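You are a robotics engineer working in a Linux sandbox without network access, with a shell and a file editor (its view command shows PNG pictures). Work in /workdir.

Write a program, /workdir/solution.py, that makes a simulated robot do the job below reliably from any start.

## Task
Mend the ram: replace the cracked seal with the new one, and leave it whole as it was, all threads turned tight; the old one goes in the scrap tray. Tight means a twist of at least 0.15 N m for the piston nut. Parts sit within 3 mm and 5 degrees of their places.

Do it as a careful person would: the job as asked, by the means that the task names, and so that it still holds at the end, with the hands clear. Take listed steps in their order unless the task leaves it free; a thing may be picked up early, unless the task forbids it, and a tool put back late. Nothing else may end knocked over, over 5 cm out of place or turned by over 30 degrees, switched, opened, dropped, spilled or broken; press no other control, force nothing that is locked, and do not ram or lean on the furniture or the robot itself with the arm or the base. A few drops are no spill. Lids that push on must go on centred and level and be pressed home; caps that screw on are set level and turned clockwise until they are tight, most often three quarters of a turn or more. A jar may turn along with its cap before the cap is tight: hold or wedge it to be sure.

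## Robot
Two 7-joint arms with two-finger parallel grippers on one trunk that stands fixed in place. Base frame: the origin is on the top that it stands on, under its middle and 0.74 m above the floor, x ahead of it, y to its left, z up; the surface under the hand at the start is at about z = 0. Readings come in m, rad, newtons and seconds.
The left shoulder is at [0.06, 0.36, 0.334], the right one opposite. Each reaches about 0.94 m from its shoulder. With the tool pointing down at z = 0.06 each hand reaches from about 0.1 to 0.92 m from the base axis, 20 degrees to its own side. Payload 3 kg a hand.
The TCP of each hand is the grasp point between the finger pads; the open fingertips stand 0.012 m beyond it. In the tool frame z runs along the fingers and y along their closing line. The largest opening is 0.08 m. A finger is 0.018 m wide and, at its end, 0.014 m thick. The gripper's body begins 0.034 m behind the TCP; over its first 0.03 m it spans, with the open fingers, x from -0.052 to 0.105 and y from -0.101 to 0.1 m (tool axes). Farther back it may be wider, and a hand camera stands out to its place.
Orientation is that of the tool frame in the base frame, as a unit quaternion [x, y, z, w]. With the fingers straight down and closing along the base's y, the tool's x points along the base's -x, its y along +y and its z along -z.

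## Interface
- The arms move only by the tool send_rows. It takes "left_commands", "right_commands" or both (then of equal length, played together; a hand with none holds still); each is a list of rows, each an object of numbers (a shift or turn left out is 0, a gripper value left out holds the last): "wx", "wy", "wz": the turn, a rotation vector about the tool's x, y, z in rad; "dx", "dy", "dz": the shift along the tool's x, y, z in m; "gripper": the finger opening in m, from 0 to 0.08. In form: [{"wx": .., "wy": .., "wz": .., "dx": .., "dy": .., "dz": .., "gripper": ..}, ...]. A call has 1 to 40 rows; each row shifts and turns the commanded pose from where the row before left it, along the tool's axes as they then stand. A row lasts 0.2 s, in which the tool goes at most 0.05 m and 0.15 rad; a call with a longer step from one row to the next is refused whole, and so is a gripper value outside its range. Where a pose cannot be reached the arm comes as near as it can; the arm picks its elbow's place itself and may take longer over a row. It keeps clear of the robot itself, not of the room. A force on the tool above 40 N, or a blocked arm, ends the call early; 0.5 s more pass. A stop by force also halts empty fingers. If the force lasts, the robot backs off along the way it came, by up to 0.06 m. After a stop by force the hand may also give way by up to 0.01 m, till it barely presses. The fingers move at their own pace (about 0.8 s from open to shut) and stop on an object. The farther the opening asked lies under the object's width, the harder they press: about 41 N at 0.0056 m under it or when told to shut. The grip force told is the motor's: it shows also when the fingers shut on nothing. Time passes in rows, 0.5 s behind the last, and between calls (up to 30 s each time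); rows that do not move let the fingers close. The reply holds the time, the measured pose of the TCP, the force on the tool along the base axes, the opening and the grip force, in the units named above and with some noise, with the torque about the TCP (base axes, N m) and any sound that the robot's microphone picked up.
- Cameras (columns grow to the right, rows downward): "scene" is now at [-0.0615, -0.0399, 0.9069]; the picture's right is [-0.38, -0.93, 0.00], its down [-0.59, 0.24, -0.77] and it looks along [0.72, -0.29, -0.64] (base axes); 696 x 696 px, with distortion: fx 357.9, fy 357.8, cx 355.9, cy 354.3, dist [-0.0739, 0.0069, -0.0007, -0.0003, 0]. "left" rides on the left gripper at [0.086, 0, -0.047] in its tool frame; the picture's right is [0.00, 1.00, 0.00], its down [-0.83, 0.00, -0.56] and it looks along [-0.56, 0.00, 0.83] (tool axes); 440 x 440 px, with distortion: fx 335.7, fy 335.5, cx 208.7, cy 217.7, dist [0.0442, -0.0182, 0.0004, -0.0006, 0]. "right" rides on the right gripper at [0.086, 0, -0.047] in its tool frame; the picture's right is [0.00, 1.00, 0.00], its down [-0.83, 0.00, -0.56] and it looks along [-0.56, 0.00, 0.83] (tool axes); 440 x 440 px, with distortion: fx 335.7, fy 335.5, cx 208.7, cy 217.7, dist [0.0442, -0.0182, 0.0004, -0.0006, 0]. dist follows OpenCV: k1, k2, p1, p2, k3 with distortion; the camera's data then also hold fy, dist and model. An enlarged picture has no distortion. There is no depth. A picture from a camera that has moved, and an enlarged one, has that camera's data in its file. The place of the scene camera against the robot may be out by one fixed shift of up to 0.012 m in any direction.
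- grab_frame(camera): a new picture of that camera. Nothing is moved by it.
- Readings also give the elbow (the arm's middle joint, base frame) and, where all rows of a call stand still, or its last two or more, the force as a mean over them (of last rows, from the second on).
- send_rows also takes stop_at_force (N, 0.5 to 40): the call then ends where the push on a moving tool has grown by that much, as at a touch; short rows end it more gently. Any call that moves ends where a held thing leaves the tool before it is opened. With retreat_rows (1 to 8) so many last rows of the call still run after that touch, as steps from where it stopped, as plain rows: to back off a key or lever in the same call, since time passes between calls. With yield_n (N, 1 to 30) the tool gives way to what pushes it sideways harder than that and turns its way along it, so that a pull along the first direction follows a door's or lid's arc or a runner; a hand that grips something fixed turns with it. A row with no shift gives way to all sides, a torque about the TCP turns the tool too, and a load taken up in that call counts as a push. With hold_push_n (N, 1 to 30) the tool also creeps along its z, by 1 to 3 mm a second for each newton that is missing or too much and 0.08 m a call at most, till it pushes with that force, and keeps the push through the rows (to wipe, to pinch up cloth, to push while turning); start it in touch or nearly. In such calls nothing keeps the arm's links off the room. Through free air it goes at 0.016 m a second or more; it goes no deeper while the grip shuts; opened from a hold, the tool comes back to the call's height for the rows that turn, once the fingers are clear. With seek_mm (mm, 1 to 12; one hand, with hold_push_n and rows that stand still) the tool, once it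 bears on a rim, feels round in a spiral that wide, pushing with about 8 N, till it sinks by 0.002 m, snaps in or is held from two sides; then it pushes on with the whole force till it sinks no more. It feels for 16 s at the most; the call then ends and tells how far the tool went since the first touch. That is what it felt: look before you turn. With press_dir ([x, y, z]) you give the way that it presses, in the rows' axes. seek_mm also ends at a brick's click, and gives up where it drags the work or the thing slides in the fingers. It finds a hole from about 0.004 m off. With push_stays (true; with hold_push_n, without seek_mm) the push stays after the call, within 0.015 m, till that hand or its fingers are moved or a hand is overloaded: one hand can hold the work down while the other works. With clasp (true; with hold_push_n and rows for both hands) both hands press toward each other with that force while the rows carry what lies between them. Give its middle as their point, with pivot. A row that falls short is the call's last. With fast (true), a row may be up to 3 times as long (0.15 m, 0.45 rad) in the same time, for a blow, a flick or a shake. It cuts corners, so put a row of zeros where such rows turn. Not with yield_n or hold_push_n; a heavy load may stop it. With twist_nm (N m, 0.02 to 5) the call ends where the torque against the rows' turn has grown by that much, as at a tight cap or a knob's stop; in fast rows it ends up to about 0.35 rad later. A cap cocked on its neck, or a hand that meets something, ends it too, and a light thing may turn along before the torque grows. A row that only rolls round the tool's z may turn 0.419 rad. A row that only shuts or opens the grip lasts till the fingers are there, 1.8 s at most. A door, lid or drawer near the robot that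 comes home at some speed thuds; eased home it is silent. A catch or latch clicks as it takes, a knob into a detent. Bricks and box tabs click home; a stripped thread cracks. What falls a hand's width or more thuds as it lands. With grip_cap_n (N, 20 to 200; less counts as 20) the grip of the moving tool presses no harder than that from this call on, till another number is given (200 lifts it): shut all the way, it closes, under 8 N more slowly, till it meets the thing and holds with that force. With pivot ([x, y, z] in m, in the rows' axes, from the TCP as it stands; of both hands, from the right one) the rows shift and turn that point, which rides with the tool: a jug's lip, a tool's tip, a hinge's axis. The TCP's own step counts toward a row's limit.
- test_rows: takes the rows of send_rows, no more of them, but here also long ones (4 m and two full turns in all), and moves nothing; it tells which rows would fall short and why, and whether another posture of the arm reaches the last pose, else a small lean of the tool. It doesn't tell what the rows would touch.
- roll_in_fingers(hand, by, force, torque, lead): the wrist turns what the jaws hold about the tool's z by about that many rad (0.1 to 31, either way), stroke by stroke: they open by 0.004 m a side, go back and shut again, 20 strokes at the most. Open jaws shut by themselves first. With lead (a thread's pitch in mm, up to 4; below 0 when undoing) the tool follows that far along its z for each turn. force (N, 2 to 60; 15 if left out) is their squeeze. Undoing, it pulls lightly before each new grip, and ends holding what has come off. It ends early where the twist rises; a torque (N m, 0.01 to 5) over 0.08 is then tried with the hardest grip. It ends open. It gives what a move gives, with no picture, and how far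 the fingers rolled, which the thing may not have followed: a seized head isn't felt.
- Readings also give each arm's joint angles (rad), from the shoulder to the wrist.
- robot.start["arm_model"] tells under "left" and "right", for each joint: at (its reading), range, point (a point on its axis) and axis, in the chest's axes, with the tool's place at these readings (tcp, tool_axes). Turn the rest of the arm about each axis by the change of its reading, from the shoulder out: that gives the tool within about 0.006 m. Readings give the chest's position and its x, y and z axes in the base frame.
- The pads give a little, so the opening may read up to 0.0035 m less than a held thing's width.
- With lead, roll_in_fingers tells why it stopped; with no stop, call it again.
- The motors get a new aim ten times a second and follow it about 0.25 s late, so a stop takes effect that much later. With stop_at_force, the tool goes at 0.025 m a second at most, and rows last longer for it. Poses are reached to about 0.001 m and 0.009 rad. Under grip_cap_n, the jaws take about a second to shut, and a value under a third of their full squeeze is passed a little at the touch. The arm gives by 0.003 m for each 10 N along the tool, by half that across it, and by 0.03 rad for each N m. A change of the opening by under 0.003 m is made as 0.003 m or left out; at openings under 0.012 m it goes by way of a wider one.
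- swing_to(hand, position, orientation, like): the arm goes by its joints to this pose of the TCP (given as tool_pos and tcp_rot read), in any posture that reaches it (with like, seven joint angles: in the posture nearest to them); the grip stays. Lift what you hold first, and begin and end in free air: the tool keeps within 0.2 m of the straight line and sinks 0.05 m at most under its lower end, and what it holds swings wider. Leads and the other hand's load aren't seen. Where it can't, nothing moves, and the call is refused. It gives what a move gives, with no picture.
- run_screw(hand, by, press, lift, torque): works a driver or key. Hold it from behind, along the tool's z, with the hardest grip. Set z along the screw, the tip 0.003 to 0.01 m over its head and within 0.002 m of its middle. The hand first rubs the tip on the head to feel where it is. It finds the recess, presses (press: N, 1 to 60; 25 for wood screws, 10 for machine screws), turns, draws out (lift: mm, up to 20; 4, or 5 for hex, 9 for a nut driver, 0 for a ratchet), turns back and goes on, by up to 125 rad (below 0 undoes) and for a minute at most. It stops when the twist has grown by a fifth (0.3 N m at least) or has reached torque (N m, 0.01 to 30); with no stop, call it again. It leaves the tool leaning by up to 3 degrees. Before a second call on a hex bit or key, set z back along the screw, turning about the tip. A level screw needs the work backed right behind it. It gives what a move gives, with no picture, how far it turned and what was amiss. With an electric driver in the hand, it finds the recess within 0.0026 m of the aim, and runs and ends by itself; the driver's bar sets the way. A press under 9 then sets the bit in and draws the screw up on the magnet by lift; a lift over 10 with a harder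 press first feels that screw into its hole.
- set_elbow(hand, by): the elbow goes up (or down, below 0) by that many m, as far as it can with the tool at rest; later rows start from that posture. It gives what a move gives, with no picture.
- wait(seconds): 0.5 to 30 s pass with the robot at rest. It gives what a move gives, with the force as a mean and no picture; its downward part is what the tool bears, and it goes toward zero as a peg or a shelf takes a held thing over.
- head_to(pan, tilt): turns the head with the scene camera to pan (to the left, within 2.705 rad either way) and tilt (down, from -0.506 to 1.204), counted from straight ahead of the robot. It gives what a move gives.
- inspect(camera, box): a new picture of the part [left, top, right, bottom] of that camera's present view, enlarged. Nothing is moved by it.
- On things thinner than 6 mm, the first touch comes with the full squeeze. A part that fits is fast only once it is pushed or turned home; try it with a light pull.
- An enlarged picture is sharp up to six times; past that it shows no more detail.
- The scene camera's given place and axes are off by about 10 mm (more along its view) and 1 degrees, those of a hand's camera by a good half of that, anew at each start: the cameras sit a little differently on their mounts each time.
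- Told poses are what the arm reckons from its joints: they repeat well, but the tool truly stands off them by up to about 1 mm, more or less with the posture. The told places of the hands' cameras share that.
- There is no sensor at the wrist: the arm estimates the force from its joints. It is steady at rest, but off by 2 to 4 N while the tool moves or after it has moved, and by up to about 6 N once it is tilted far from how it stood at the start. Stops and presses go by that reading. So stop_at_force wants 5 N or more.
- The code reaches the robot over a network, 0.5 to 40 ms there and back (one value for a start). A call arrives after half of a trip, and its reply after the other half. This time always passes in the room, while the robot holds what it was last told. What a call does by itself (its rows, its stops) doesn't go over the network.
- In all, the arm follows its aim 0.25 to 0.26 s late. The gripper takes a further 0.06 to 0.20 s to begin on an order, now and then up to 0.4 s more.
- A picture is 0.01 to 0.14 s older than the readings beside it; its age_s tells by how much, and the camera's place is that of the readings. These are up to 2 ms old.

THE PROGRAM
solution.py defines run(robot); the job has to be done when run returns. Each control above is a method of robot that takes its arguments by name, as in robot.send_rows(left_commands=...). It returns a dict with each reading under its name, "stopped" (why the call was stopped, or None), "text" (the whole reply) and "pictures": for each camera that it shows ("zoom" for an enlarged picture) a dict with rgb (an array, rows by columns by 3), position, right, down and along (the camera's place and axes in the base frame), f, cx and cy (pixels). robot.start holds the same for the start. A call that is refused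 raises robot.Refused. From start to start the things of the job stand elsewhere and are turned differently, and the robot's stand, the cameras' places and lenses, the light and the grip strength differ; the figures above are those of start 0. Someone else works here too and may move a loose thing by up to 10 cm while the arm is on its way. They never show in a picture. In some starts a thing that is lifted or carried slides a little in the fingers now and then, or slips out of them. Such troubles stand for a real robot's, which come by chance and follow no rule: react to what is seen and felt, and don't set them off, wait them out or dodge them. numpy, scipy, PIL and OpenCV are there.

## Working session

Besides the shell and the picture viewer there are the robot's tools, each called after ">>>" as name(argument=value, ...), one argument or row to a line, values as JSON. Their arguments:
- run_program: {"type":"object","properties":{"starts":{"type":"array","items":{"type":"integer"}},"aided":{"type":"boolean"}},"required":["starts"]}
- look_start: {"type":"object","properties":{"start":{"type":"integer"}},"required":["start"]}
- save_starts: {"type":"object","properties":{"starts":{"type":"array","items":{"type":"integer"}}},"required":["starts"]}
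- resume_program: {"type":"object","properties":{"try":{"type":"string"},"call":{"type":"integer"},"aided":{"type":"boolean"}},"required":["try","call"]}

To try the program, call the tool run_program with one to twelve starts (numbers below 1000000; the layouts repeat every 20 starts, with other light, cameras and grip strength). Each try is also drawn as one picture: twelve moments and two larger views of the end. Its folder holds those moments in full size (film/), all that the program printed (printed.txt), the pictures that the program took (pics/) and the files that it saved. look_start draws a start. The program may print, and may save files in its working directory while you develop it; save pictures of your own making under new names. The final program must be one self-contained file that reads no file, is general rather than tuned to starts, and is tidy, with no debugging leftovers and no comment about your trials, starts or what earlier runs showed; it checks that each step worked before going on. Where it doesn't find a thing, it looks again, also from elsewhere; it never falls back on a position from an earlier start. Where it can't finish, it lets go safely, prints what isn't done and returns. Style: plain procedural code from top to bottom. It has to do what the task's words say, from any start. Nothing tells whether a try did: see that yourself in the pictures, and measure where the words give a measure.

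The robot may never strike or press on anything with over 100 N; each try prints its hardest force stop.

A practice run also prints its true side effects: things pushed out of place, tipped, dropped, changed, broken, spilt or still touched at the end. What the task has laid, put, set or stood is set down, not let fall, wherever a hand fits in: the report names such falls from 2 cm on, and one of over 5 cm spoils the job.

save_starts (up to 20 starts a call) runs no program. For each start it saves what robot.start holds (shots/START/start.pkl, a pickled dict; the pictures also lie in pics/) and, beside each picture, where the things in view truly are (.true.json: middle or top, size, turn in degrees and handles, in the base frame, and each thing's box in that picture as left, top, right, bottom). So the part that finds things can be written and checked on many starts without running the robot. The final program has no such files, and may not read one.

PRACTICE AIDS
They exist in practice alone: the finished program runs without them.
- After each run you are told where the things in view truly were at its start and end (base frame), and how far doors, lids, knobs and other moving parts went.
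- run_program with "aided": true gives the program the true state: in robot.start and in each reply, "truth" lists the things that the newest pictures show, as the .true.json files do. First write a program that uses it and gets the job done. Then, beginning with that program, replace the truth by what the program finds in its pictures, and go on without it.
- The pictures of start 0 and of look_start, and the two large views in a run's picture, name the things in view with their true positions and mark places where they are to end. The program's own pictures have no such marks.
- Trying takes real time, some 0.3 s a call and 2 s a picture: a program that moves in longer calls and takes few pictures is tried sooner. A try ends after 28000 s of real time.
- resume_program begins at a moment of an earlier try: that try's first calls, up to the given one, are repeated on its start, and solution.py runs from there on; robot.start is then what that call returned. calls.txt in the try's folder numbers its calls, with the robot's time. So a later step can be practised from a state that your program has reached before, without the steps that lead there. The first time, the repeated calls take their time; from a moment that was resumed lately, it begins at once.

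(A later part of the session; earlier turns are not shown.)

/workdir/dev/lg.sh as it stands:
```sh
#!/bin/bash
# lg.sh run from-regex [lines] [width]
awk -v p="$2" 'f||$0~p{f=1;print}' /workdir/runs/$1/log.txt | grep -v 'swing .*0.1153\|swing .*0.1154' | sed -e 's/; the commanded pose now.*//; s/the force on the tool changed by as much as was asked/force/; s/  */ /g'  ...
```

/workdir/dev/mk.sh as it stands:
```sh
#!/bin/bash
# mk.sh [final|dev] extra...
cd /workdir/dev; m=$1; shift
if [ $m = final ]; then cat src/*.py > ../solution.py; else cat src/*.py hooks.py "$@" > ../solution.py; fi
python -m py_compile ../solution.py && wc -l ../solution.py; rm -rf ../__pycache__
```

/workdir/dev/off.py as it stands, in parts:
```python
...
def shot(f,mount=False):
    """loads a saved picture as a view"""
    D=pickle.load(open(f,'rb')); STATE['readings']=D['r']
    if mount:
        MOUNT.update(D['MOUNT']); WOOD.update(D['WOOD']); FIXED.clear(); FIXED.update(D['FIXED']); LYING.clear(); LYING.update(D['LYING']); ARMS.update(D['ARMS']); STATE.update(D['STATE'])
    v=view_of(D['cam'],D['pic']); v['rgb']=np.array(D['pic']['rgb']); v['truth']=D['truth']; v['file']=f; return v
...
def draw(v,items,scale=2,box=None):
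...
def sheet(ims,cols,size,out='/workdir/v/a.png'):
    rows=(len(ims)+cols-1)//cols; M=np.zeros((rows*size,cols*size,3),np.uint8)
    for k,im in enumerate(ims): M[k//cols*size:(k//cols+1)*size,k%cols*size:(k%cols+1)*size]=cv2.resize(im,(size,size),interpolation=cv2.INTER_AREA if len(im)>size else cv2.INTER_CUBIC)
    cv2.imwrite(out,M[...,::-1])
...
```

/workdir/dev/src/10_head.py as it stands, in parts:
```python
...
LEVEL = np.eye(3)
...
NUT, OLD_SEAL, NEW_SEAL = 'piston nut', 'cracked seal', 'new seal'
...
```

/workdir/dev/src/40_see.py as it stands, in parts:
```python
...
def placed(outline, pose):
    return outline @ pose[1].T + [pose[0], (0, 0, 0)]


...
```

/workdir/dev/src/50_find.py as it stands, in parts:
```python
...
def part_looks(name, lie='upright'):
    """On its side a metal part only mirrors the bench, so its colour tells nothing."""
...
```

```bash
cd /workdir && cat dev/t11.py; cp dev/cal*.pkl dev/seal*.pkl dev/calbak/ ; (python dev/t7.py > /tmp/t7.out 2>&1; cut -c1-230 /tmp/t7.out)
```

```text
exec(open('/workdir/dev/off.py').read())
ims=[]
for i in range(20):
    world(i); LYING.clear(); M,F,W,P=pickle.load(open(f'dev/cal{i}.pkl','rb')); MOUNT.update(M); FIXED.update(F); WOOD.update(W); T=truth(i)['new seal']; c=np.array(T['centre'])
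    fs=sorted(glob.glob(f'ds/{i}/s*.pkl')); Z=shot(fs[1]); A=shot(fs[11]); B=shot(fs[12]); out=[]
    for vs,mid,reach in (([Z],F['ram'][0],0.4),([A],c,0.02),([B],c,0.02),([A,B],c,0.02)):
        t=time.time(); q,p=find_lying(vs,NEW_SEAL,mid,reach)
        out.append('none' if p is None else f'{q:.2f} {np.round((p[0]-c)*1000,1)} {np.degrees(tilt_of(p[1])):.0f}@{np.degrees(bearing(p[1][:,2])):.0f} {time.time()-t:.0f}s')
    print(i,T['tilt'],' | '.join(out)); ims.append(draw(A,[placed(part_looks(NEW_SEAL)[0],p)],4,(p[0],0.05)))
    pickle.dump(p,open(f'dev/seal{i}.pkl','wb'))
sheet(ims,5,380)
0 ([4.0, -9.2], 0.9) ([-2.1, 2.2], 0.8) [([-1.0, 0.7], -0.2), ([-1.1, 0.0], -0.1)] | ([-2.0, 0.1], 0.4) ([-1.1, 0.4], -0.5) ([-1.1, 1.8], 0.3) [1.0, 0.31] 9 r.93 r.93 r.86 r.85 r.85 r.83 r.82 r.82 r.95 r.97 r.94 l.80 l.78 l.66 l.6
1 ([-14.1, 13.3], -0.3) ([-6.4, 7.5], -0.3) [([-0.4, 0.8], 0.1), ([-0.1, 1.1], -0.2)] | ([4.0, 3.5], -0.2) ([-0.1, 2.6], -0.0) ([-1.0, 0.6], -0.1) [0.64, -0.64] 9 r.85 r.85 r.86 r.84 r.85 r.81 r.86 r.91 r.80 r.81 r.86 l.87 l.85 l.
2 ([13.8, -6.0], -0.3) ([11.4, -5.2], -0.2) [([-0.5, -0.6], 0.0), ([-0.6, -0.4], 0.1)] | ([4.2, 0.6], -0.3) ([-0.6, -0.0], -0.3) ([0.3, -0.1], 0.3) [0.64, -0.44] 11 r.81 r.42 r.34 r.52 r.81 r.98 r.85 r.79 r.80 r.97 r.84 r.88 r.79 
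3 ([-3.0, -10.4], -0.5) ([-7.3, -8.2], -0.5) [([0.7, 0.4], -0.1), ([-0.1, 0.9], -0.3)] | ([5.6, 1.6], -0.7) ([-2.1, 2.1], 0.2) ([1.0, -0.7], 0.2) [0.64, -0.64] 10 r.85 r.84 r.87 r.90 r.87 r.87 r.87 r.91 r.80 r.80 r.85 l.88 l.84 l.
4 ([-2.2, 3.7], -0.8) ([-11.8, -9.5], -0.8) [([0.3, -0.0], -0.7), ([0.4, 0.6], -0.1)] | ([4.5, 0.8], -0.6) ([-6.4, -1.4], -0.7) ([1.8, 1.9], -0.3) [0.85, -0.32] 9 r.91 r.91 r.84 r.92 r.96 r.87 r.82 r.86 r.85 r.85 r.92 l.85 l.85 l.
5 ([-0.0, -6.7], 0.2) ([4.4, 1.3], 0.2) [([0.7, -0.2], 0.2), ([1.0, 0.4], 0.2)] | ([5.7, 1.6], -0.0) ([1.0, 0.3], -0.2) ([0.0, -0.6], -0.4) [0.64, -0.64] 10 r.86 r.86 r.86 r.83 r.87 r.81 r.87 r.87 r.79 r.80 r.86 l.88 l.78 l.60 l.5
6 ([-13.0, 0.9], -0.4) ([-7.6, -3.0], -0.4) [([1.1, -0.0], -0.2), ([1.4, 1.0], 0.1)] | ([-2.0, 3.4], -0.0) ([-2.2, -2.4], 0.4) ([1.9, 0.5], 0.6) [1.06, 0.29] 9 r.92 r.93 r.81 r.79 r.83 r.81 r.78 r.80 r.90 r.95 r.93 l.78 l.79 l.69 
7 ([-4.0, -9.1], -0.1) ([-6.2, -9.5], -0.1) [([-1.4, -0.4], -0.0), ([-0.9, -0.7], 0.1)] | ([3.1, -0.9], -0.4) ([-3.5, -0.8], 1.0) ([-1.6, -0.2], -0.4) [0.54, -0.59] 10 r.87 r.87 r.91 r.86 r.85 r.87 r.85 r.82 r.91 r.87 r.87 l.89 l.
8 ([22.9, 10.7], 0.2) ([9.9, 2.5], 0.2) [([0.9, -1.0], 0.3), ([1.1, 0.1], 0.1)] | ([1.8, -3.2], 2.5) ([1.8, -0.6], 1.0) ([1.1, -2.4], 0.7) [0.88, -0.3] 9 r.89 r.89 r.80 r.90 r.96 r.86 r.80 r.88 r.88 r.88 r.89 l.83 l.80 l.60 l.61 t
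9 ([-10.7, 27.2], -0.5) ([-4.0, 15.8], -0.4) [([0.3, -0.6], 0.5), ([1.2, -1.0], 0.1)] | ([1.2, -0.0], 1.6) ([-0.8, -1.3], 0.3) ([-1.1, -0.2], 0.5) [0.64, -0.63] 9 r.84 r.84 r.87 r.81 r.81 r.82 r.86 r.91 r.81 r.80 r.85 l.86 l.88 l.
10 ([-12.6, 13.7], 0.5) ([-4.4, 11.1], 0.6) [([0.4, -0.7], 0.1), ([0.5, -1.3], 0.1)] | ([4.0, -0.1], 0.0) ([1.6, 2.2], 0.5) ([0.4, -1.4], -0.5) [0.64, -0.64] 9 r.85 r.85 r.86 r.81 r.82 r.82 r.83 r.89 r.76 r.78 r.86 l.87 l.78 l.62 
11 ([10.7, 0.7], 0.5) ([5.9, 6.1], 0.5) [([0.5, -0.3], -0.1), ([0.7, -0.6], -0.1)] | ([1.9, -4.8], 2.3) ([0.1, -2.3], 0.6) ([0.8, -0.1], 0.5) [0.88, -0.22] 9 r.83 r.84 r.83 r.80 r.96 r.82 r.79 r.80 r.79 r.81 r.83 l.80 l.59 l.74 l.
12 ([2.4, -17.8], -0.4) ([-1.4, -13.1], -0.5) [([0.0, -0.6], -0.1), ([0.3, -0.8], -0.1)] | ([0.4, -0.9], 0.7) ([-1.2, 1.4], -0.8) ([1.1, -0.6], 0.5) [1.01, 0.29] 9 r.94 r.94 r.81 r.83 r.84 r.85 r.80 r.83 r.94 r.97 r.95 l.78 l.69 l
13 ([-1.8, 8.4], -0.3) ([3.4, 6.0], -0.3) [([-0.6, -1.0], -0.0), ([-0.3, -1.2], 0.0)] | ([-3.6, 0.7], 0.2) ([-2.4, 0.0], -0.6) ([1.1, -0.2], 0.6) [1.0, 0.3] 9 r.94 r.94 r.85 r.84 r.87 r.85 r.79 r.82 r.93 r.95 r.94 l.79 l.68 l.69 l
14 ([-0.2, 2.7], 0.1) ([9.0, 0.4], 0.1) [([0.7, -0.7], -0.2), ([1.2, -0.3], -0.1)] | ([3.1, 1.2], -0.0) ([-2.8, -0.8], -0.4) ([2.2, 0.2], -0.2) [0.84, -0.22] 10 r.85 r.85 r.83 r.82 r.97 r.85 r.86 r.79 r.78 r.87 r.85 l.85 l.61 l.74
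15 ([-4.6, 1.9], 0.2) ([-3.0, -6.8], 0.2) [([-0.1, -0.9], 0.0), ([-0.2, -0.4], -0.2)] | ([-2.8, -1.1], 0.6) ([-1.2, -0.3], 0.6) ([0.9, -1.7], 0.2) [1.01, 0.28] 9 r.96 r.96 r.87 r.87 r.82 r.83 r.78 r.83 r.92 r.95 r.95 l.79 l.65 l.6
16 ([-17.3, 1.3], -0.1) ([-6.8, -6.2], 0.1) [([-0.0, -0.0], -0.2), ([0.9, 0.3], -0.0)] | ([-2.2, -1.8], 1.3) ([-4.4, 0.2], -0.3) ([1.2, 0.5], 0.5) [0.85, -0.21] 10 r.78 r.64 r.55 r.33 r.79 r.83 r.81 r.95 r.92 r.82 r.79 r.82 r.85 r
17 ([9.6, 19.9], 0.1) ([-0.6, 9.8], 0.1) [([-0.8, -1.0], 0.3), ([-0.5, -0.9], -0.1)] | ([2.3, -2.3], 2.0) ([0.3, 1.8], 0.6) ([-0.5, -2.2], 0.6) [0.85, -0.27] 9 r.89 r.89 r.85 r.98 r.97 r.87 r.81 r.86 r.89 r.89 r.90 l.82 l.55 l.83 
18 ([7.6, -7.8], -0.3) ([10.9, -5.4], -0.3) [([-0.3, 1.1], -0.2), ([-0.1, 0.8], -0.2)] | ([4.4, 0.0], 0.0) ([-4.5, 2.9], -0.9) ([0.7, 1.6], -0.3) [0.67, -0.34] 10 r.85 r.85 r.82 r.80 r.93 r.96 r.85 r.86 r.87 r.81 r.85 l.91 l.91 l.
19 ([-2.2, 13.2], 0.3) ([3.0, 7.7], 0.3) [([-0.7, -0.6], 0.1), ([-0.4, -1.0], 0.0)] | ([2.4, 1.2], 0.7) ([-2.0, -0.4], 0.0) ([-0.7, -1.4], 0.3) [1.01, 0.29] 8 r.94 r.94 r.88 r.87 r.90 r.90 r.80 r.82 r.94 r.96 r.95 l.83 l.76 l.68 l
```

```bash
cd /workdir && sed -i 's/((\[Z\],F\[.ram.\]\[0\],0.4),(\[A\],c,0.02),(\[B\],c,0.02),(\[A,B\],c,0.02))/(([Z],c,0.2),([A,B],c,0.05))/' dev/t11.py && python dev/t11.py
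```

```text
0 0 0.97 [-0.   0.1  0. ] 0@0 1s | 0.95 [-1.2 -0.1  0.1] 0@0 1s
1 19 0.98 [-1.5  0.8  1.6] 20@16 1s | 0.93 [-0.8  0.4  0.2] 20@13 1s
2 0 0.97 [ 0.2 -0.3  0. ] 0@0 1s | 0.95 [-0.7 -0.5  0.1] 0@0 2s
3 18 0.96 [ 2.8 -0.8 -3. ] 17@41 1s | 0.95 [ 0.5 -0.2  0.5] 19@42 1s
4 27 0.92 [  3.    1.9 -11. ] 0@0 1s | 0.91 [1.  0.8 1.7] 29@160 1s
5 0 0.99 [ 1.4 -0.1 -0. ] 0@0 1s | 0.95 [1.3 0.3 0.1] 0@0 1s
6 25 0.95 [ 2.4 -0.7 -0.7] 24@63 1s | 0.93 [1.9 0.8 0.8] 23@68 3s
7 28 0.95 [-0.6 -0.4 -1.7] 28@-113 1s | 0.91 [-1.4 -0.3  0.8] 27@-108 1s
8 0 0.98 [ 1.  -0.3 -0. ] 0@0 1s | 0.92 [0.9 0.3 0.1] 0@0 1s
9 0 0.79 [ 1.3 -0.2  0. ] 0@0 1s | 0.94 [ 1.5 -1.4  0.1] 0@0 2s
10 21 0.98 [ 1.7 -0.8 -3.2] 19@-171 1s | 0.89 [ 0.4 -0.7  0.4] 21@144 1s
11 25 0.96 [ 1.4  0.1 -0.1] 25@116 1s | 0.96 [ 1.1 -0.5  1. ] 25@119 1s
12 0 0.98 [ 1.1 -1.  -0. ] 0@0 1s | 0.96 [ 0.1 -0.3  0.1] 0@0 1s
13 23 1.00 [-1.2 -1.2  4.4] 34@179 1s | 0.90 [-0.  -1.1  1.1] 21@176 3s
14 23 0.94 [ 2.5 -0.1 -9. ] 0@0 1s | 0.91 [ 1.2 -0.2  0.4] 22@144 1s
15 0 1.00 [ 0.9 -0.7  0. ] 0@0 1s | 0.93 [-0.4 -0.1  0.1] 0@0 2s
16 18 0.97 [ 3.3  1.6 -7.8] 12@97 1s | 0.95 [1.  1.1 0. ] 19@101 1s
17 19 0.98 [-1.6 -1.1  1.3] 18@-19 1s | 0.95 [-0.7 -0.2  1.3] 18@-22 1s
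18 17 0.99 [ 1.9  1.5 -2. ] 16@31 1s | 0.96 [-0.4  0.5  2.1] 17@32 1s
19 0 0.99 [-0.3  0.4  0. ] 0@0 1s | 0.92 [-1.1 -0.7  0.1] 0@0 1s
```

```bash
cd /workdir && dev/mk.sh dev && rm -rf runs/022_start{1,4,6,7,11,12,14}/*.pkl runs/019*/*.pkl runs/020*/*.pkl; df -h . | tail -1
```

```text
1991 ../solution.py
/dev/vda        252G  2.9G   79G   4% /
```

>>> run_program(
  starts=[0,1,4,6,7,11,12,14],
  aided=true,
)

```text
start 0: the program ran to its end; ended at 732 s after 357 calls; force stops 0; side effects: ram seal is still touched; picture: runs/023_start0/film.png
truly, at the start (base frame, m): piston body middle [0.55, -0.06, 0.083], turned 0.0 degrees; guide ring middle [0.55, -0.06, 0.072], turned 0.0 degrees; backing ring middle [0.55, -0.06, 0.079], turned 0.0 degrees; new seal middle [0.52, -0.183, 0.005], turned -76.0 degrees; backing ring middle [0.55, -0.06, 0.095], turned 0.0 degrees; guide ring middle [0.55, -0.06, 0.102], turned 0.0 degrees; piston plate middle [0.55, -0.06, 0.112], turned 0.0 degrees; buffer ring middle [0.55, -0.06, 0.121], turned 0.0 degrees; cushion sleeve middle [0.55, -0.06, 0.135], turned 0.0 degrees; thick washer middle [0.55, -0.06, 0.148], turned 0.0 degrees; piston nut middle [0.55, -0.06, 0.157], turned 0.0 degrees; cracked seal middle [0.55, -0.06, 0.087], turned 0.0 degrees; ram scrap top [0.828, -0.108, 0.004], turned 26.0 degrees; leaflet middle [0.569, 0.271, 0.133], turned 18.0 degrees
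truly, at the end (base frame, m): piston body middle [0.551, -0.06, 0.183], turned -2.0 degrees; guide ring middle [0.551, -0.06, 0.171], turned -3.0 degrees; backing ring middle [0.551, -0.06, 0.178], turned -3.0 degrees; new seal middle [0.551, -0.061, 0.186], turned -48.0 degrees; backing ring middle [0.75, 0.12, 0.003], turned 1.0 degrees; guide ring middle [0.631, -0.24, 0.004], turned -30.0 degrees; piston plate middle [0.331, -0.15, 0.005], turned -1.0 degrees; buffer ring middle [0.39, -0.239, 0.005], turned -21.0 degrees; cushion sleeve middle [0.42, 0.001, 0.01], turned -29.0 degrees; thick washer middle [0.39, -0.089, 0.003], turned 1.0 degrees; piston nut middle [0.629, 0.06, 0.007], turned 0.0 degrees; cracked seal middle [0.828, -0.109, 0.009], turned -93.0 degrees; ram scrap top [0.828, -0.108, 0.004], turned 26.0 degrees; seal block middle [0.293, 0.023, 0.008], turned -35.0 degrees; scrap tray middle [0.828, -0.108, 0.016], turned 26.0 degrees; leaflet middle [0.569, 0.271, 0.133], turned 18.0 degrees
Not done: there is no place to set the new seal down.
The left hand stays where it is.

start 1: the program ran to its end; ended at 1186 s after 660 calls; force stops 0; side effects: none; picture: runs/023_start1/film.png
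truly, at the start (base frame, m): guide ring middle [0.29, -0.2, 0.072], turned -90.0 degrees; new seal middle [0.349, -0.018, 0.013], turned 162.0 degrees; guide ring middle [0.29, -0.2, 0.102], turned -90.0 degrees; piston plate middle [0.29, -0.2, 0.112], turned -90.0 degrees; buffer ring middle [0.29, -0.2, 0.121], turned -90.0 degrees; thick washer middle [0.29, -0.2, 0.148], turned -90.0 degrees; piston nut middle [0.29, -0.2, 0.157], turned -90.0 degrees; cracked seal middle [0.29, -0.2, 0.087], turned -90.0 degrees; ram scrap top [0.345, -0.538, 0.004], turned -103.0 degrees; leaflet middle [0.605, -0.112, 0.133], turned -81.0 degrees; seal block middle [0.295, -0.016, 0.008], turned -76.0 degrees; scrap tray middle [0.345, -0.538, 0.016], turned -103.0 degrees
truly, at the end (base frame, m): piston body middle [0.29, -0.2, 0.083], turned -90.0 degrees; guide ring middle [0.29, -0.2, 0.072], turned -90.0 degrees; backing ring middle [0.29, -0.2, 0.079], turned -90.0 degrees; new seal middle [0.29, -0.2, 0.087], turned 11.0 degrees; backing ring middle [0.29, -0.2, 0.095], turned -134.0 degrees; guide ring middle [0.289, -0.2, 0.102], turned -64.0 degrees; piston plate middle [0.29, -0.2, 0.111], turned -121.0 degrees; buffer ring middle [0.29, -0.201, 0.121], turned -76.0 degrees; cushion sleeve middle [0.29, -0.2, 0.135], turned -121.0 degrees; thick washer middle [0.29, -0.2, 0.148], turned -62.0 degrees; piston nut middle [0.29, -0.2, 0.157], turned -114.0 degrees; cracked seal middle [0.357, -0.541, 0.009], turned 45.0 degrees; ram scrap top [0.345, -0.538, 0.004], turned -103.0 degrees
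The ram is whole again, with the new seal; the cracked one lies in the scrap tray.

start 4: the program ran to its end; ended at 1256 s after 669 calls; force stops 0; side effects: none; picture: runs/023_start4/film.png
truly, at the start (base frame, m): new seal middle [0.054, -0.139, 0.016], turned -122.0 degrees; guide ring middle [0.276, -0.219, 0.102], turned -45.0 degrees; piston plate middle [0.276, -0.219, 0.112], turned -45.0 degrees; buffer ring middle [0.276, -0.219, 0.121], turned -45.0 degrees; cushion sleeve middle [0.276, -0.219, 0.135], turned -45.0 degrees; thick washer middle [0.276, -0.219, 0.148], turned -45.0 degrees; piston nut middle [0.276, -0.219, 0.157], turned -45.0 degrees; cracked seal middle [0.276, -0.219, 0.087], turned -45.0 degrees; ram scrap top [0.392, -0.535, 0.004], turned -48.0 degrees; scrap tray middle [0.392, -0.535, 0.016], turned -48.0 degrees; leaflet middle [0.428, -0.026, 0.133], turned -58.0 degrees
truly, at the end (base frame, m): piston body middle [0.276, -0.219, 0.083], turned -45.0 degrees; guide ring middle [0.276, -0.219, 0.072], turned -45.0 degrees; backing ring middle [0.276, -0.219, 0.079], turned -45.0 degrees; new seal middle [0.276, -0.219, 0.087], turned -103.0 degrees; backing ring middle [0.276, -0.218, 0.095], turned -45.0 degrees; guide ring middle [0.276, -0.218, 0.102], turned -32.0 degrees; piston plate middle [0.276, -0.219, 0.111], turned -105.0 degrees; buffer ring middle [0.276, -0.22, 0.121], turned -76.0 degrees; cushion sleeve middle [0.276, -0.219, 0.135], turned -47.0 degrees; thick washer middle [0.276, -0.219, 0.148], turned -2.0 degrees; piston nut middle [0.276, -0.219, 0.157], turned -67.0 degrees; cracked seal middle [0.393, -0.536, 0.009], turned 12.0 degrees; ram scrap top [0.392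, -0.535, 0.004], turned -48.0 degrees
The ram is whole again, with the new seal; the cracked one lies in the scrap tray.

start 6: the program ran to its end; ended at 1374 s after 753 calls; force stops 0; side effects: none; picture: runs/023_start6/film.png
truly, at the start (base frame, m): piston body middle [0.55, -0.06, 0.083], turned 0.0 degrees; guide ring middle [0.55, -0.06, 0.072], turned 0.0 degrees; new seal middle [0.609, -0.008, 0.015], turned -148.0 degrees; backing ring middle [0.55, -0.06, 0.095], turned 0.0 degrees; guide ring middle [0.55, -0.06, 0.102], turned 0.0 degrees; piston plate middle [0.55, -0.06, 0.112], turned 0.0 degrees; buffer ring middle [0.55, -0.06, 0.121], turned 0.0 degrees; cushion sleeve middle [0.55, -0.06, 0.135], turned 0.0 degrees; thick washer middle [0.55, -0.06, 0.148], turned 0.0 degrees; piston nut middle [0.55, -0.06, 0.157], turned 0.0 degrees; cracked seal middle [0.55, -0.06, 0.087], turned 0.0 degrees; ram scrap top [0.794, -0.205, 0.004], turned -20.0 degrees; leaflet middle [0.562, 0.226, 0.133], turned -18.0 degrees; seal block middle [0.389, -0.22, 0.008], turned -30.0 degrees; scrap tray middle [0.794, -0.205, 0.016], turned -20.0 degrees
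truly, at the end (base frame, m): piston body middle [0.55, -0.06, 0.083], turned 0.0 degrees; guide ring middle [0.55, -0.06, 0.072], turned 0.0 degrees; backing ring middle [0.55, -0.06, 0.079], turned 0.0 degrees; new seal middle [0.551, -0.06, 0.087], turned 56.0 degrees; backing ring middle [0.55, -0.06, 0.095], turned -124.0 degrees; guide ring middle [0.55, -0.06, 0.102], turned 30.0 degrees; piston plate middle [0.55, -0.06, 0.111], turned 90.0 degrees; buffer ring middle [0.55, -0.06, 0.121], turned 74.0 degrees; cushion sleeve middle [0.55, -0.06, 0.135], turned 14.0 degrees; thick washer middle [0.55, -0.06, 0.148], turned -176.0 degrees; piston nut middle [0.55, -0.06, 0.157], turned -19.0 degrees; cracked seal middle [0.794, -0.205, 0.009], turned 13.0 degrees; ram scrap top [0.794, -0.205, 0.004], turned -20.0 degrees
The ram is whole again, with the new seal; the cracked one lies in the scrap tray.

start 7: the program ran to its end; ended at 1364 s after 756 calls; force stops 0; side effects: none; picture: runs/023_start7/film.png
truly, at the start (base frame, m): new seal middle [0.172, -0.012, 0.016], turned -97.0 degrees; guide ring middle [0.19, -0.15, 0.102], turned -90.0 degrees; piston plate middle [0.19, -0.15, 0.112], turned -90.0 degrees; buffer ring middle [0.19, -0.15, 0.121], turned -90.0 degrees; thick washer middle [0.19, -0.15, 0.148], turned -90.0 degrees; piston nut middle [0.19, -0.15, 0.157], turned -90.0 degrees; cracked seal middle [0.19, -0.15, 0.087], turned -90.0 degrees; ram scrap top [0.276, -0.37, 0.004], turned -123.0 degrees; scrap tray middle [0.276, -0.37, 0.016], turned -123.0 degrees; ram tube middle [0.56, -0.59, 0.049], turned 0.0 degrees; leaflet middle [0.546, -0.188, 0.133], turned -99.0 degrees
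truly, at the end (base frame, m): piston body middle [0.19, -0.15, 0.083], turned -91.0 degrees; guide ring middle [0.189, -0.15, 0.072], turned -91.0 degrees; backing ring middle [0.189, -0.15, 0.079], turned -91.0 degrees; new seal middle [0.19, -0.151, 0.087], turned -127.0 degrees; backing ring middle [0.19, -0.149, 0.095], turned -90.0 degrees; guide ring middle [0.19, -0.15, 0.102], turned -106.0 degrees; piston plate middle [0.19, -0.15, 0.111], turned -76.0 degrees; buffer ring middle [0.19, -0.15, 0.121], turned -91.0 degrees; cushion sleeve middle [0.19, -0.15, 0.135], turned -66.0 degrees; thick washer middle [0.19, -0.15, 0.148], turned -48.0 degrees; piston nut middle [0.19, -0.15, 0.157], turned -172.0 degrees; cracked seal middle [0.275, -0.37, 0.009], turned 55.0 degrees; ram scrap top [0.276, -0.37, 0.004], turned -123.0 degrees
The ram is whole again, with the new seal; the cracked one lies in the scrap tray.

start 11: the program ran to its end; ended at 658 s after 296 calls; force stops 0; side effects: none; picture: runs/023_start11/film.png
truly, at the start (base frame, m): piston body middle [0.276, -0.148, 0.083], turned -45.0 degrees; guide ring middle [0.276, -0.148, 0.072], turned -45.0 degrees; backing ring middle [0.276, -0.148, 0.079], turned -45.0 degrees; new seal middle [0.131, -0.006, 0.015], turned 128.0 degrees; backing ring middle [0.276, -0.148, 0.095], turned -45.0 degrees; guide ring middle [0.276, -0.148, 0.102], turned -45.0 degrees; piston plate middle [0.276, -0.148, 0.112], turned -45.0 degrees; buffer ring middle [0.276, -0.148, 0.121], turned -45.0 degrees; cushion sleeve middle [0.276, -0.148, 0.135], turned -45.0 degrees; thick washer middle [0.276, -0.148, 0.148], turned -45.0 degrees; piston nut middle [0.276, -0.148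, 0.157], turned -45.0 degrees; cracked seal middle [0.276, -0.148, 0.087], turned -45.0 degrees; ram scrap top [0.434, -0.341, 0.004], turned -15.0 degrees; leaflet middle [0.433, 0.038, 0.133], turned -26.0 degrees; scrap tray middle [0.434, -0.341, 0.016], turned -15.0 degrees
truly, at the end (base frame, m): guide ring middle [0.276, -0.148, 0.072], turned -45.0 degrees; new seal middle [0.181, -0.299, 0.005], turned 178.0 degrees; backing ring middle [0.276, -0.148, 0.095], turned -45.0 degrees; guide ring middle [0.276, -0.148, 0.102], turned -45.0 degrees; piston plate middle [0.276, -0.148, 0.112], turned -45.0 degrees; buffer ring middle [0.276, -0.148, 0.121], turned -45.0 degrees; cushion sleeve middle [0.584, -0.321, 0.013], turned 169.0 degrees; thick washer middle [0.421, -0.148, 0.003], turned -120.0 degrees; piston nut middle [0.45, -0.21, 0.007], turned 0.0 degrees; cracked seal middle [0.276, -0.148, 0.087], turned -45.0 degrees; ram scrap top [0.434, -0.341, 0.004], turned -15.0 degrees
Not done: the cushion sleeve is not to be found.

start 12: the program ran to its end; ended at 1618 s after 817 calls; force stops 0; side effects: none; picture: runs/023_start12/film.png
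truly, at the start (base frame, m): piston body middle [0.55, -0.06, 0.083], turned 0.0 degrees; guide ring middle [0.55, -0.06, 0.072], turned 0.0 degrees; backing ring middle [0.55, -0.06, 0.079], turned 0.0 degrees; new seal middle [0.558, -0.199, 0.005], turned 169.0 degrees; backing ring middle [0.55, -0.06, 0.095], turned 0.0 degrees; guide ring middle [0.55, -0.06, 0.102], turned 0.0 degrees; piston plate middle [0.55, -0.06, 0.112], turned 0.0 degrees; buffer ring middle [0.55, -0.06, 0.121], turned 0.0 degrees; cushion sleeve middle [0.55, -0.06, 0.135], turned 0.0 degrees; thick washer middle [0.55, -0.06, 0.148], turned 0.0 degrees; piston nut middle [0.55, -0.06, 0.157], turned 0.0 degrees; cracked seal middle [0.55, -0.06, 0.087], turned 0.0 degrees; ram scrap top [0.878, -0.137, 0.004], turned 0.0 degrees; leaflet middle [0.424, 0.242, 0.133], turned 17.0 degrees
truly, at the end (base frame, m): piston body middle [0.55, -0.06, 0.083], turned -2.0 degrees; guide ring middle [0.549, -0.061, 0.072], turned -3.0 degrees; backing ring middle [0.55, -0.06, 0.079], turned -3.0 degrees; new seal middle [0.55, -0.06, 0.087], turned -161.0 degrees; backing ring middle [0.549, -0.06, 0.095], turned 57.0 degrees; guide ring middle [0.55, -0.06, 0.102], turned 43.0 degrees; piston plate middle [0.55, -0.06, 0.112], turned 30.0 degrees; buffer ring middle [0.55, -0.06, 0.121], turned 14.0 degrees; cushion sleeve middle [0.55, -0.06, 0.136], turned 135.0 degrees; thick washer middle [0.55, -0.06, 0.148], turned 30.0 degrees; piston nut middle [0.423, -0.122, 0.011], turned 138.0 degrees; cracked seal middle [0.853, -0.139, 0.009], turned 133.0 degrees; ram scrap top [0.878, -0.137, 0.004], turned 0.0 degrees
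Not done: the piston nut is not to be found.

start 14: the program ran to its end; ended at 1167 s after 638 calls; force stops 0; side effects: none; picture: runs/023_start14/film.png
truly, at the start (base frame, m): new seal middle [0.077, -0.1, 0.014], turned -2.0 degrees; guide ring middle [0.276, -0.148, 0.102], turned -45.0 degrees; piston plate middle [0.276, -0.148, 0.112], turned -45.0 degrees; buffer ring middle [0.276, -0.148, 0.121], turned -45.0 degrees; cushion sleeve middle [0.276, -0.148, 0.135], turned -45.0 degrees; thick washer middle [0.276, -0.148, 0.148], turned -45.0 degrees; piston nut middle [0.276, -0.148, 0.157], turned -45.0 degrees; cracked seal middle [0.276, -0.148, 0.087], turned -45.0 degrees; ram scrap top [0.499, -0.397, 0.004], turned -52.0 degrees; leaflet middle [0.385, 0.148, 0.133], turned -37.0 degrees; scrap tray middle [0.499, -0.397, 0.016], turned -52.0 degrees
truly, at the end (base frame, m): piston body middle [0.276, -0.149, 0.083], turned -45.0 degrees; guide ring middle [0.276, -0.149, 0.072], turned -45.0 degrees; backing ring middle [0.276, -0.149, 0.079], turned -45.0 degrees; new seal middle [0.276, -0.149, 0.087], turned -5.0 degrees; backing ring middle [0.276, -0.149, 0.095], turned -149.0 degrees; guide ring middle [0.275, -0.149, 0.102], turned -108.0 degrees; piston plate middle [0.276, -0.149, 0.111], turned -75.0 degrees; buffer ring middle [0.276, -0.149, 0.121], turned -61.0 degrees; cushion sleeve middle [0.275, -0.148, 0.135], turned -31.0 degrees; thick washer middle [0.276, -0.149, 0.148], turned 148.0 degrees; piston nut middle [0.276, -0.148, 0.157], turned -121.0 degrees; cracked seal middle [0.51, -0.391, 0.009], turned 8.0 degrees; ram scrap top [0.499, -0.397, 0.004], turned -52.0 degrees
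The ram is whole again, with the new seal; the cracked one lies in the scrap tray.
```

```bash
cd /workdir && dev/lg.sh 023_start0 ' mount new seal' 50 230; echo ------; dev/lg.sh 023_start11 'strip cushion' 40 200
```

```text
[ 643.9] mount new seal @316
[ 643.9] pick new seal (<left c0.4 az45 l48 [ 0.5169 -0.1843 0.0168]> <left c0.5 az30 l48 [ 0.5165 -0.1837 0.0168]> ..5) @316
[ 663.4] first_reached (<left c0.4 az45 l48 [ 0.5169 -0.1843 0.0168]> <left c0.5 az30 l48 [ 0.5165 -0.1837 0.0168]> ..5) -> <left c0.4 az45 l48 [ 0.5169 -0.1843 0.0168]> 16s
[ 663.4] find_flat (#46) new seal [ 0.519 -0.1822 0.005 ] -> (0.7602 ([ 0.5187 -0.1832 0.0051] tilt0)) TRUE [0.52, -0.183, 0.005] y-76.0 t0 
[ 671.7] close_on left new seal ([ 0.5187 -0.1832 0.0051] tilt0) -> True TRUE [0.519, -0.183, 0.005] y-76.0 t0 p[ 0.5164 -0.1858 0.0171] op0.0494 F[1.2, -0.6, 0.5] 6s
[ 673.2] pick -> left TRUE [0.519, -0.182, 0.054] y-76.0 t1 26s
[ 673.2] put_on new seal @334
[ 676.3] first_reached (<left c0.2 az75 l48 [ 0.5481 -0.0633 0.099 ]> <left c0.2 az60 l48 [ 0.5472 -0.0629 0.099 ]> ..20) -> <left c0.2 az75 l48 [ 0.5481 -0.0633 0.099 ]> 5s
[ 676.3] find_held #47 new seal ([ 0.5488 -0.0599 0.1864] tilt0) -> (0.6614 ([ 0.549 -0.0593 0.1934] tilt0)) TRUE [0.549, -0.059, 0.187] y-46.0 t0 
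[ 679.7] line_up left new seal -> True TRUE [0.549, -0.06, 0.175] y-46.0 t0 p[ 0.5483 -0.0642 0.187 ] op0.0494 F[0.6, -2.2, 1.6] 6s
[ 692.5] bear_down left 0.0300 30 -> 0.0049 TRUE [0.549, -0.061, 0.087] y-47.0 t0 p[ 0.5486 -0.0651 0.0971] op0.0494 F[2.7, -2.5, 2.3] 22s
[ 699.8] #349 send_rows: stopped in row 3 (left hand): it sank and bears again, or is held from two sides; the commanded pose is now the measured one
[ 702.9] bear_down left 0.0047 30 -> 0.0046 TRUE [0.551, -0.06, 0.087] y-47.0 t0 p[ 0.5498 -0.0646 0.0968] op0.0496 F[-0.2, -3.5, 1.6] 14s
[ 709.9] #352 send_rows: stopped in row 3 (left hand): it sank and bears again, or is held from two sides; the commanded pose is now the measured one
[ 713.0] bear_down left 0.0046 30 -> 0.0045 TRUE [0.549, -0.06, 0.087] y-47.0 t0 p[ 0.5482 -0.0645 0.0969] op0.0494 F[1.2, -2.7, 1.9] 14s
[ 727.5] #355 send_rows: stopped in row 3 (left hand): it sank and bears again, or is held from two sides; the commanded pose is now the measured one
[ 727.5] thread_on left new seal 0.0870 -> False TRUE [0.55, -0.061, 0.087] y-48.0 t0 p[ 0.5483 -0.0654 0.0968] op0.0494 F[0.1, -0.9, 1.0] 184s
[ 730.4] put_on -> False TRUE [0.551, -0.061, 0.186] y-48.0 t0 203s
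[ 730.4] park left @356
[ 730.4] first_reached () -> None 
[ 732.2] park left @357
[ 732.2] first_reached () -> None 
[ 732.2] END 923s real 357 calls 47 pictures 35s cpu 275 MB
------
[ 385.7] strip cushion sleeve @141
[ 389.0] first_reached (<left c0.1 az105 l48 [ 0.2776 -0.1514 0.1442]> <left c0.1 az120 l48 [ 0.2783 -0.1511 0.1442]> ..18) -> <left c0.1 az105 l48 [ 0.2776 -0.1514 0.1442]> 
[ 397.7] close_on left cushion sleeve ([ 0.2767 -0.1488 0.1355] tilt0) -> True TRUE [0.276, -0.148, 0.136] y-45.0 t0 p[ 0.2769 -0.1511 0.1445] op0.0252 F[0.0, 0.8, 2.0] 9s
[ 401.6] park left None @154
[ 406.9] #156 send_rows: heard: thud | stopped in row 21 (left hand): the held thing left the tool; the commanded pose is now the measured one
[ 406.9] TRAVEL FAILED left [ 0.5977 -0.2399 0.069 ] [ 0.8911 1.0371 0.0263 1.2664 -1.2755 0.6737 -1.2437] at [ 0.5969 -0.241 0.0882] [ 0.759 1.012 0.229 1.286 -1.422 0.77 -1.241]
[ 406.9] first_reached (<left c4.3 az1 l48 [ 0.5977 -0.2399 0.019 ]> <left c4.8 az1 l48 [ 0.5977 -0.2699 0.019 ]> ..13) -> None 5s
[ 406.9] park -> False p[ 0.5969 -0.241 0.0882] op0.0 F[-2.3, 1.7, 0.6] 6s
[ 406.9] recover cushion sleeve [ 0.5969 -0.241 0.0882] @156
[ 409.1] search cushion sleeve [ 0.5969 -0.241 0.0882] @158
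[ 417.3] swing left ([0.1152 0.8476 0.4066] tilt174) -> True p[0.1158 0.8479 0.4069] op0.0795 F[-0.7, -0.2, -0.5] 5s
[ 431.9] find_flat (#35 #36) cushion sleeve [ 0.588 -0.3221 0.01 ] -> (0.6572 ([ 0.5848 -0.3209 0.01 ] tilt0)) TRUE [0.584, -0.321, 0.013] y169.0 t90 
[ 431.9] find_lying (#35 #36) cushion sleeve [ 0.5776 -0.3225 0.007 ] -> (0.6572 ([ 0.5848 -0.3209 0.01 ] tilt0)) TRUE [0.584, -0.321, 0.013] y169.0 t90 4s
[ 431.9] look_closely cushion sleeve [ 0.5776 -0.3225 0.007 ] -> False TRUE [0.584, -0.321, 0.013] y169.0 t90 14s
[ 442.3] swing right ([ 0.1152 -0.8478 0.4066] tilt174) -> True p[ 0.1148 -0.848 0.4064] op0.08 F[0.9, -1.6, -1.2] 6s
[ 454.5] find_flat (#37 #38) cushion sleeve [ 0.1202 -0.0539 0.01 ] -> (0.0000 None) TRUE [0.584, -0.321, 0.013] y169.0 t90 
[ 454.5] find_lying (#37 #38) cushion sleeve [ 0.1335 -0.0067 0.007 ] -> (0.6015 ([ 0.1208 -0.0538 0.0126] tilt81)) TRUE [0.584, -0.321, 0.013] y169.0 t90 
[ 454.5] look_closely cushion sleeve [ 0.1335 -0.0067 0.007 ] -> False TRUE [0.584, -0.321, 0.013] y169.0 t90 18s
[ 469.2] find_flat (#39 #40) cushion sleeve [ 0.3176 -0.2077 0.01 ] -> (0.0000 None) TRUE [0.584, -0.321, 0.013] y169.0 t90 
[ 469.2] find_lying (#39 #40) cushion sleeve [ 0.3364 -0.1675 0.007 ] -> (0.4862 ([ 0.3175 -0.207 0.0153] tilt80)) TRUE [0.584, -0.321, 0.013] y169.0 t90 
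[ 469.2] look_closely cushion sleeve [ 0.3364 -0.1675 0.007 ] -> False TRUE [0.584, -0.321, 0.013] y169.0 t90 12s
[ 493.6] find_flat (#41 #42) cushion sleeve [ 0.5908 -0.2249 0.01 ] -> (0.0000 None) TRUE [0.584, -0.321, 0.013] y169.0 t90 
[ 493.6] find_lying (#41 #42) cushion sleeve [ 0.5969 -0.241 0. ] -> (0.1669 ([ 0.5908 -0.2257 0.0143] tilt80)) TRUE [0.584, -0.321, 0.013] y169.0 t90 
[ 493.6] look_closely cushion sleeve [ 0.5969 -0.241 0. ] -> False TRUE [0.584, -0.321, 0.013] y169.0 t90 19s
[ 500.6] find_flat (#43) cushion sleeve [ 0.5838 -0.3209 0.01 ] -> (0.6699 ([ 0.5867 -0.32 0.01 ] tilt0)) TRUE [0.584, -0.321, 0.013] y169.0 t90 
[ 500.6] find_lying (#43) cushion sleeve [ 0.5969 -0.241 0. ] -> (0.6699 ([ 0.5867 -0.32 0.01 ] tilt0)) TRUE [0.584, -0.321, 0.013] y169.0 t90 
[ 511.5] find_flat (#44 #45) cushion sleeve [ 0.5878 -0.3219 0.01 ] -> (0.6120 ([ 0.5845 -0.3232 0.01 ] tilt0)) TRUE [0.584, -0.321, 0.013] y169.0 t90 
[ 511.5] find_lying (#44 #45) cushion sleeve [ 0.5867 -0.32 0.01 ] -> (0.6824 ([ 0.5875 -0.3222 0.0146] tilt24)) TRUE [0.584, -0.321, 0.013] y169.0 t90 4s
[ 511.5] look_closely cushion sleeve [ 0.5867 -0.32 0.01 ] -> False TRUE [0.584, -0.321, 0.013] y169.0 t90 14s
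[ 519.5] find_lying (#46) cushion sleeve [ 0.7969 -0.241 0. ] -> (0.0000 None) TRUE [0.584, -0.321, 0.013] y169.0 t90 
[ 524.5] find_flat (#47) cushion sleeve [ 0.565 -0.302 0.01 ] -> (0.0000 None) TRUE [0.584, -0.321, 0.013] y169.0 t90 
[ 524.5] find_lying (#47) cushion sleeve [ 0.5969 -0.441 0. ] -> (0.6673 ([ 0.568 -0.307 0.0163] tilt55)) TRUE [0.584, -0.321, 0.013] y169.0 t90 
[ 533.9] find_flat (#48 #49) cushion sleeve [ 0.5858 -0.3205 0.01 ] -> (0.6331 ([ 0.5856 -0.3227 0.01 ] tilt0)) TRUE [0.584, -0.321, 0.013] y169.0 t90 
[ 533.9] find_lying (#48 #49) cushion sleeve [ 0.568 -0.307 0.0163] -> (0.6331 ([ 0.5856 -0.3227 0.01 ] tilt0)) TRUE [0.584, -0.321, 0.013] y169.0 t90 4s
[ 533.9] look_closely cushion sleeve [ 0.568 -0.307 0.0163] -> False TRUE [0.584, -0.321, 0.013] y169.0 t90 11s
[ 541.8] swing right ([ 0.1152 -0.8478 0.4066] tilt174) -> True p[ 0.1161 -0.8484 0.4067] op0.08 F[0.0, -0.8, -1.1] 4s
[ 552.0] find_flat (#50) cushion sleeve [ 0.5835 -0.3245 0.01 ] -> (0.6015 ([ 0.5834 -0.3244 0.01 ] tilt0)) TRUE [0.584, -0.321, 0.013] y169.0 t90 
[ 552.0] find_lying (#50) cushion sleeve [ 0.3969 -0.241 0. ] -> (0.6653 ([ 0.5813 -0.3212 0.0143] tilt16)) TRUE [0.584, -0.321, 0.013] y169.0 t90 
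[ 556.4] swing left ([0.1152 0.8476 0.4066] tilt174) -> True p[0.1131 0.848 0.4068] op0.0795 F[-0.9, -0.3, 0.5] 
[ 570.3] find_flat (#51 #52) cushion sleeve [ 0.5878 -0.3221 0.01 ] -> (0.6434 ([ 0.5852 -0.3194 0.01 ] tilt0)) TRUE [0.584, -0.321, 0.013] y169.0 t90 
```

```bash
cd /workdir && dev/lg.sh 023_start12 ' mount piston nut' 24 200; cat > /tmp/t.py <<'E'
exec(open('/workdir/dev/off.py').read())
ims=[]
v=shot(glob.glob('runs/023_start0/s047*')[0],True)
T={t['name']:t for t in v['truth']}; c=np.array(T['new seal']['centre'])
ims.append(draw(v,[],2)); ims.append(draw(v,[placed(part_looks(NEW_SEAL)[0],(c,LEVEL))],2))
v=shot(glob.glob('runs/023_start0/s046*')[0],True); ims.append(draw(v,[],2))
for n in (35,36,44):
    v=shot(glob.glob(f'runs/023_start11/s{n:03d}*')[0],True); ims.append(draw(v,[],8,(np.array([0.584,-0.321,0.013]),0.03)))
sheet(ims,3,500)
E
python /tmp/t.py
```

```text
[1014.2] mount piston nut @582
[1014.2] shift piston nut (left 0.0000) @582
[1014.2] pick piston nut (<left c11.3 az9 l24 [ 0.3371 -0.1713 0.0186]> <left c11.3 az39 l24 [ 0.337 -0.1709 0.0186]> ..651) @582
[1021.2] first_reached (<left c11.3 az9 l24 [ 0.3371 -0.1713 0.0186]> <left c11.3 az39 l24 [ 0.337 -0.1709 0.0186]> ..651) -> <left c11.3 az9 l24 [ 0.3371 -0.1713 0.0186]> 5s
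[1028.8] close_on left piston nut ([ 0.3361 -0.1714 0.0071] tilt180) -> True TRUE [0.336, -0.171, 0.007] y84.0 t180 p[ 0.3365 -0.1708 0.0187] op0.0232 F[0.1, -1.2, -0.8] 5s
[1030.4] pick -> left TRUE [0.337, -0.172, 0.056] y84.0 t179 14s
[1030.4] park left (left 0.0000) @595
[1035.4] first_reached (<left c2.0 az52 l50 [ 0.4132 -0.1288 0.0176]> <left c2.2 az82 l50 [ 0.4185 -0.131 0.0176]> ..77) -> <left c2.0 az52 l50 [ 0.4132 -0.1288 0.0176]> 7s
[1040.9] bear_down left 0.0135 5 -> -0.0009 TRUE [0.421, -0.12, 0.013] y139.0 t106 p[ 0.4139 -0.1285 0.0168] op0.0232 F[0.4, 0.1, 1.0] 4s
[1043.2] set_down <left c2.0 az52 l50 [ 0.4132 -0.1288 0.0176]> -> False 8s
[1043.2] park -> False p[ 0.4134 -0.129 0.068 ] op0.0333 F[-0.1, 1.7, -0.3] 16s
[1043.2] recover piston nut [ 0.4134 -0.129 0.068 ] @603
[1046.0] search piston nut [ 0.4134 -0.129 0.068 ] @605
[1053.4] swing left ([0.1152 0.8477 0.4068] tilt174) -> True p[0.1151 0.8465 0.4062] op0.0798 F[0.6, 0.0, 0.0] 5s
[1072.1] find_flat (#69 #70) piston nut [ 0.4243 -0.123 0.007 ] -> (0.4656 ([ 0.4238 -0.1228 0.007 ] tilt0)) TRUE [0.423, -0.122, 0.011] y138.0 t103 
[1072.1] find_flat (#69 #70) piston nut [ 0.4243 -0.123 0.007 ] -> (0.5221 ([ 0.4231 -0.1223 0.007 ] tilt180)) TRUE [0.423, -0.122, 0.011] y138.0 t103 
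[1072.1] find_lying (#69 #70) piston nut [ 0.4173 -0.1261 0.007 ] -> (0.6206 ([ 0.4244 -0.1227 0.0117] tilt99)) TRUE [0.423, -0.122, 0.011] y138.0 t103 6s
[1072.1] look_closely piston nut [ 0.4173 -0.1261 0.007 ] -> False TRUE [0.423, -0.122, 0.011] y138.0 t103 19s
[1084.3] swing left ([0.1152 0.8477 0.4068] tilt174) -> True p[0.1149 0.845 0.4064] op0.0798 F[0.4, 0.1, 0.8] 8s
[1098.0] find_flat (#71 #72) piston nut [ 0.5259 -0.1231 0.007 ] -> (0.0000 None) TRUE [0.423, -0.122, 0.011] y138.0 t103 
[1098.0] find_flat (#71 #72) piston nut [ 0.5259 -0.1231 0.007 ] -> (0.0000 None) TRUE [0.423, -0.122, 0.011] y138.0 t103 
[1098.0] find_lying (#71 #72) piston nut [ 0.52 -0.176 0.007] -> (0.3374 ([ 0.5252 -0.1252 0.0137] tilt100)) TRUE [0.423, -0.122, 0.011] y138.0 t103 4s
[1098.0] look_closely piston nut [ 0.52 -0.176 0.007] -> False TRUE [0.423, -0.122, 0.011] y138.0 t103 23s
[1110.0] find_flat (#73 #74) piston nut [ 0.5585 -0.2327 0.007 ] -> (0.0000 None) TRUE [0.423, -0.122, 0.011] y138.0 t103 
```

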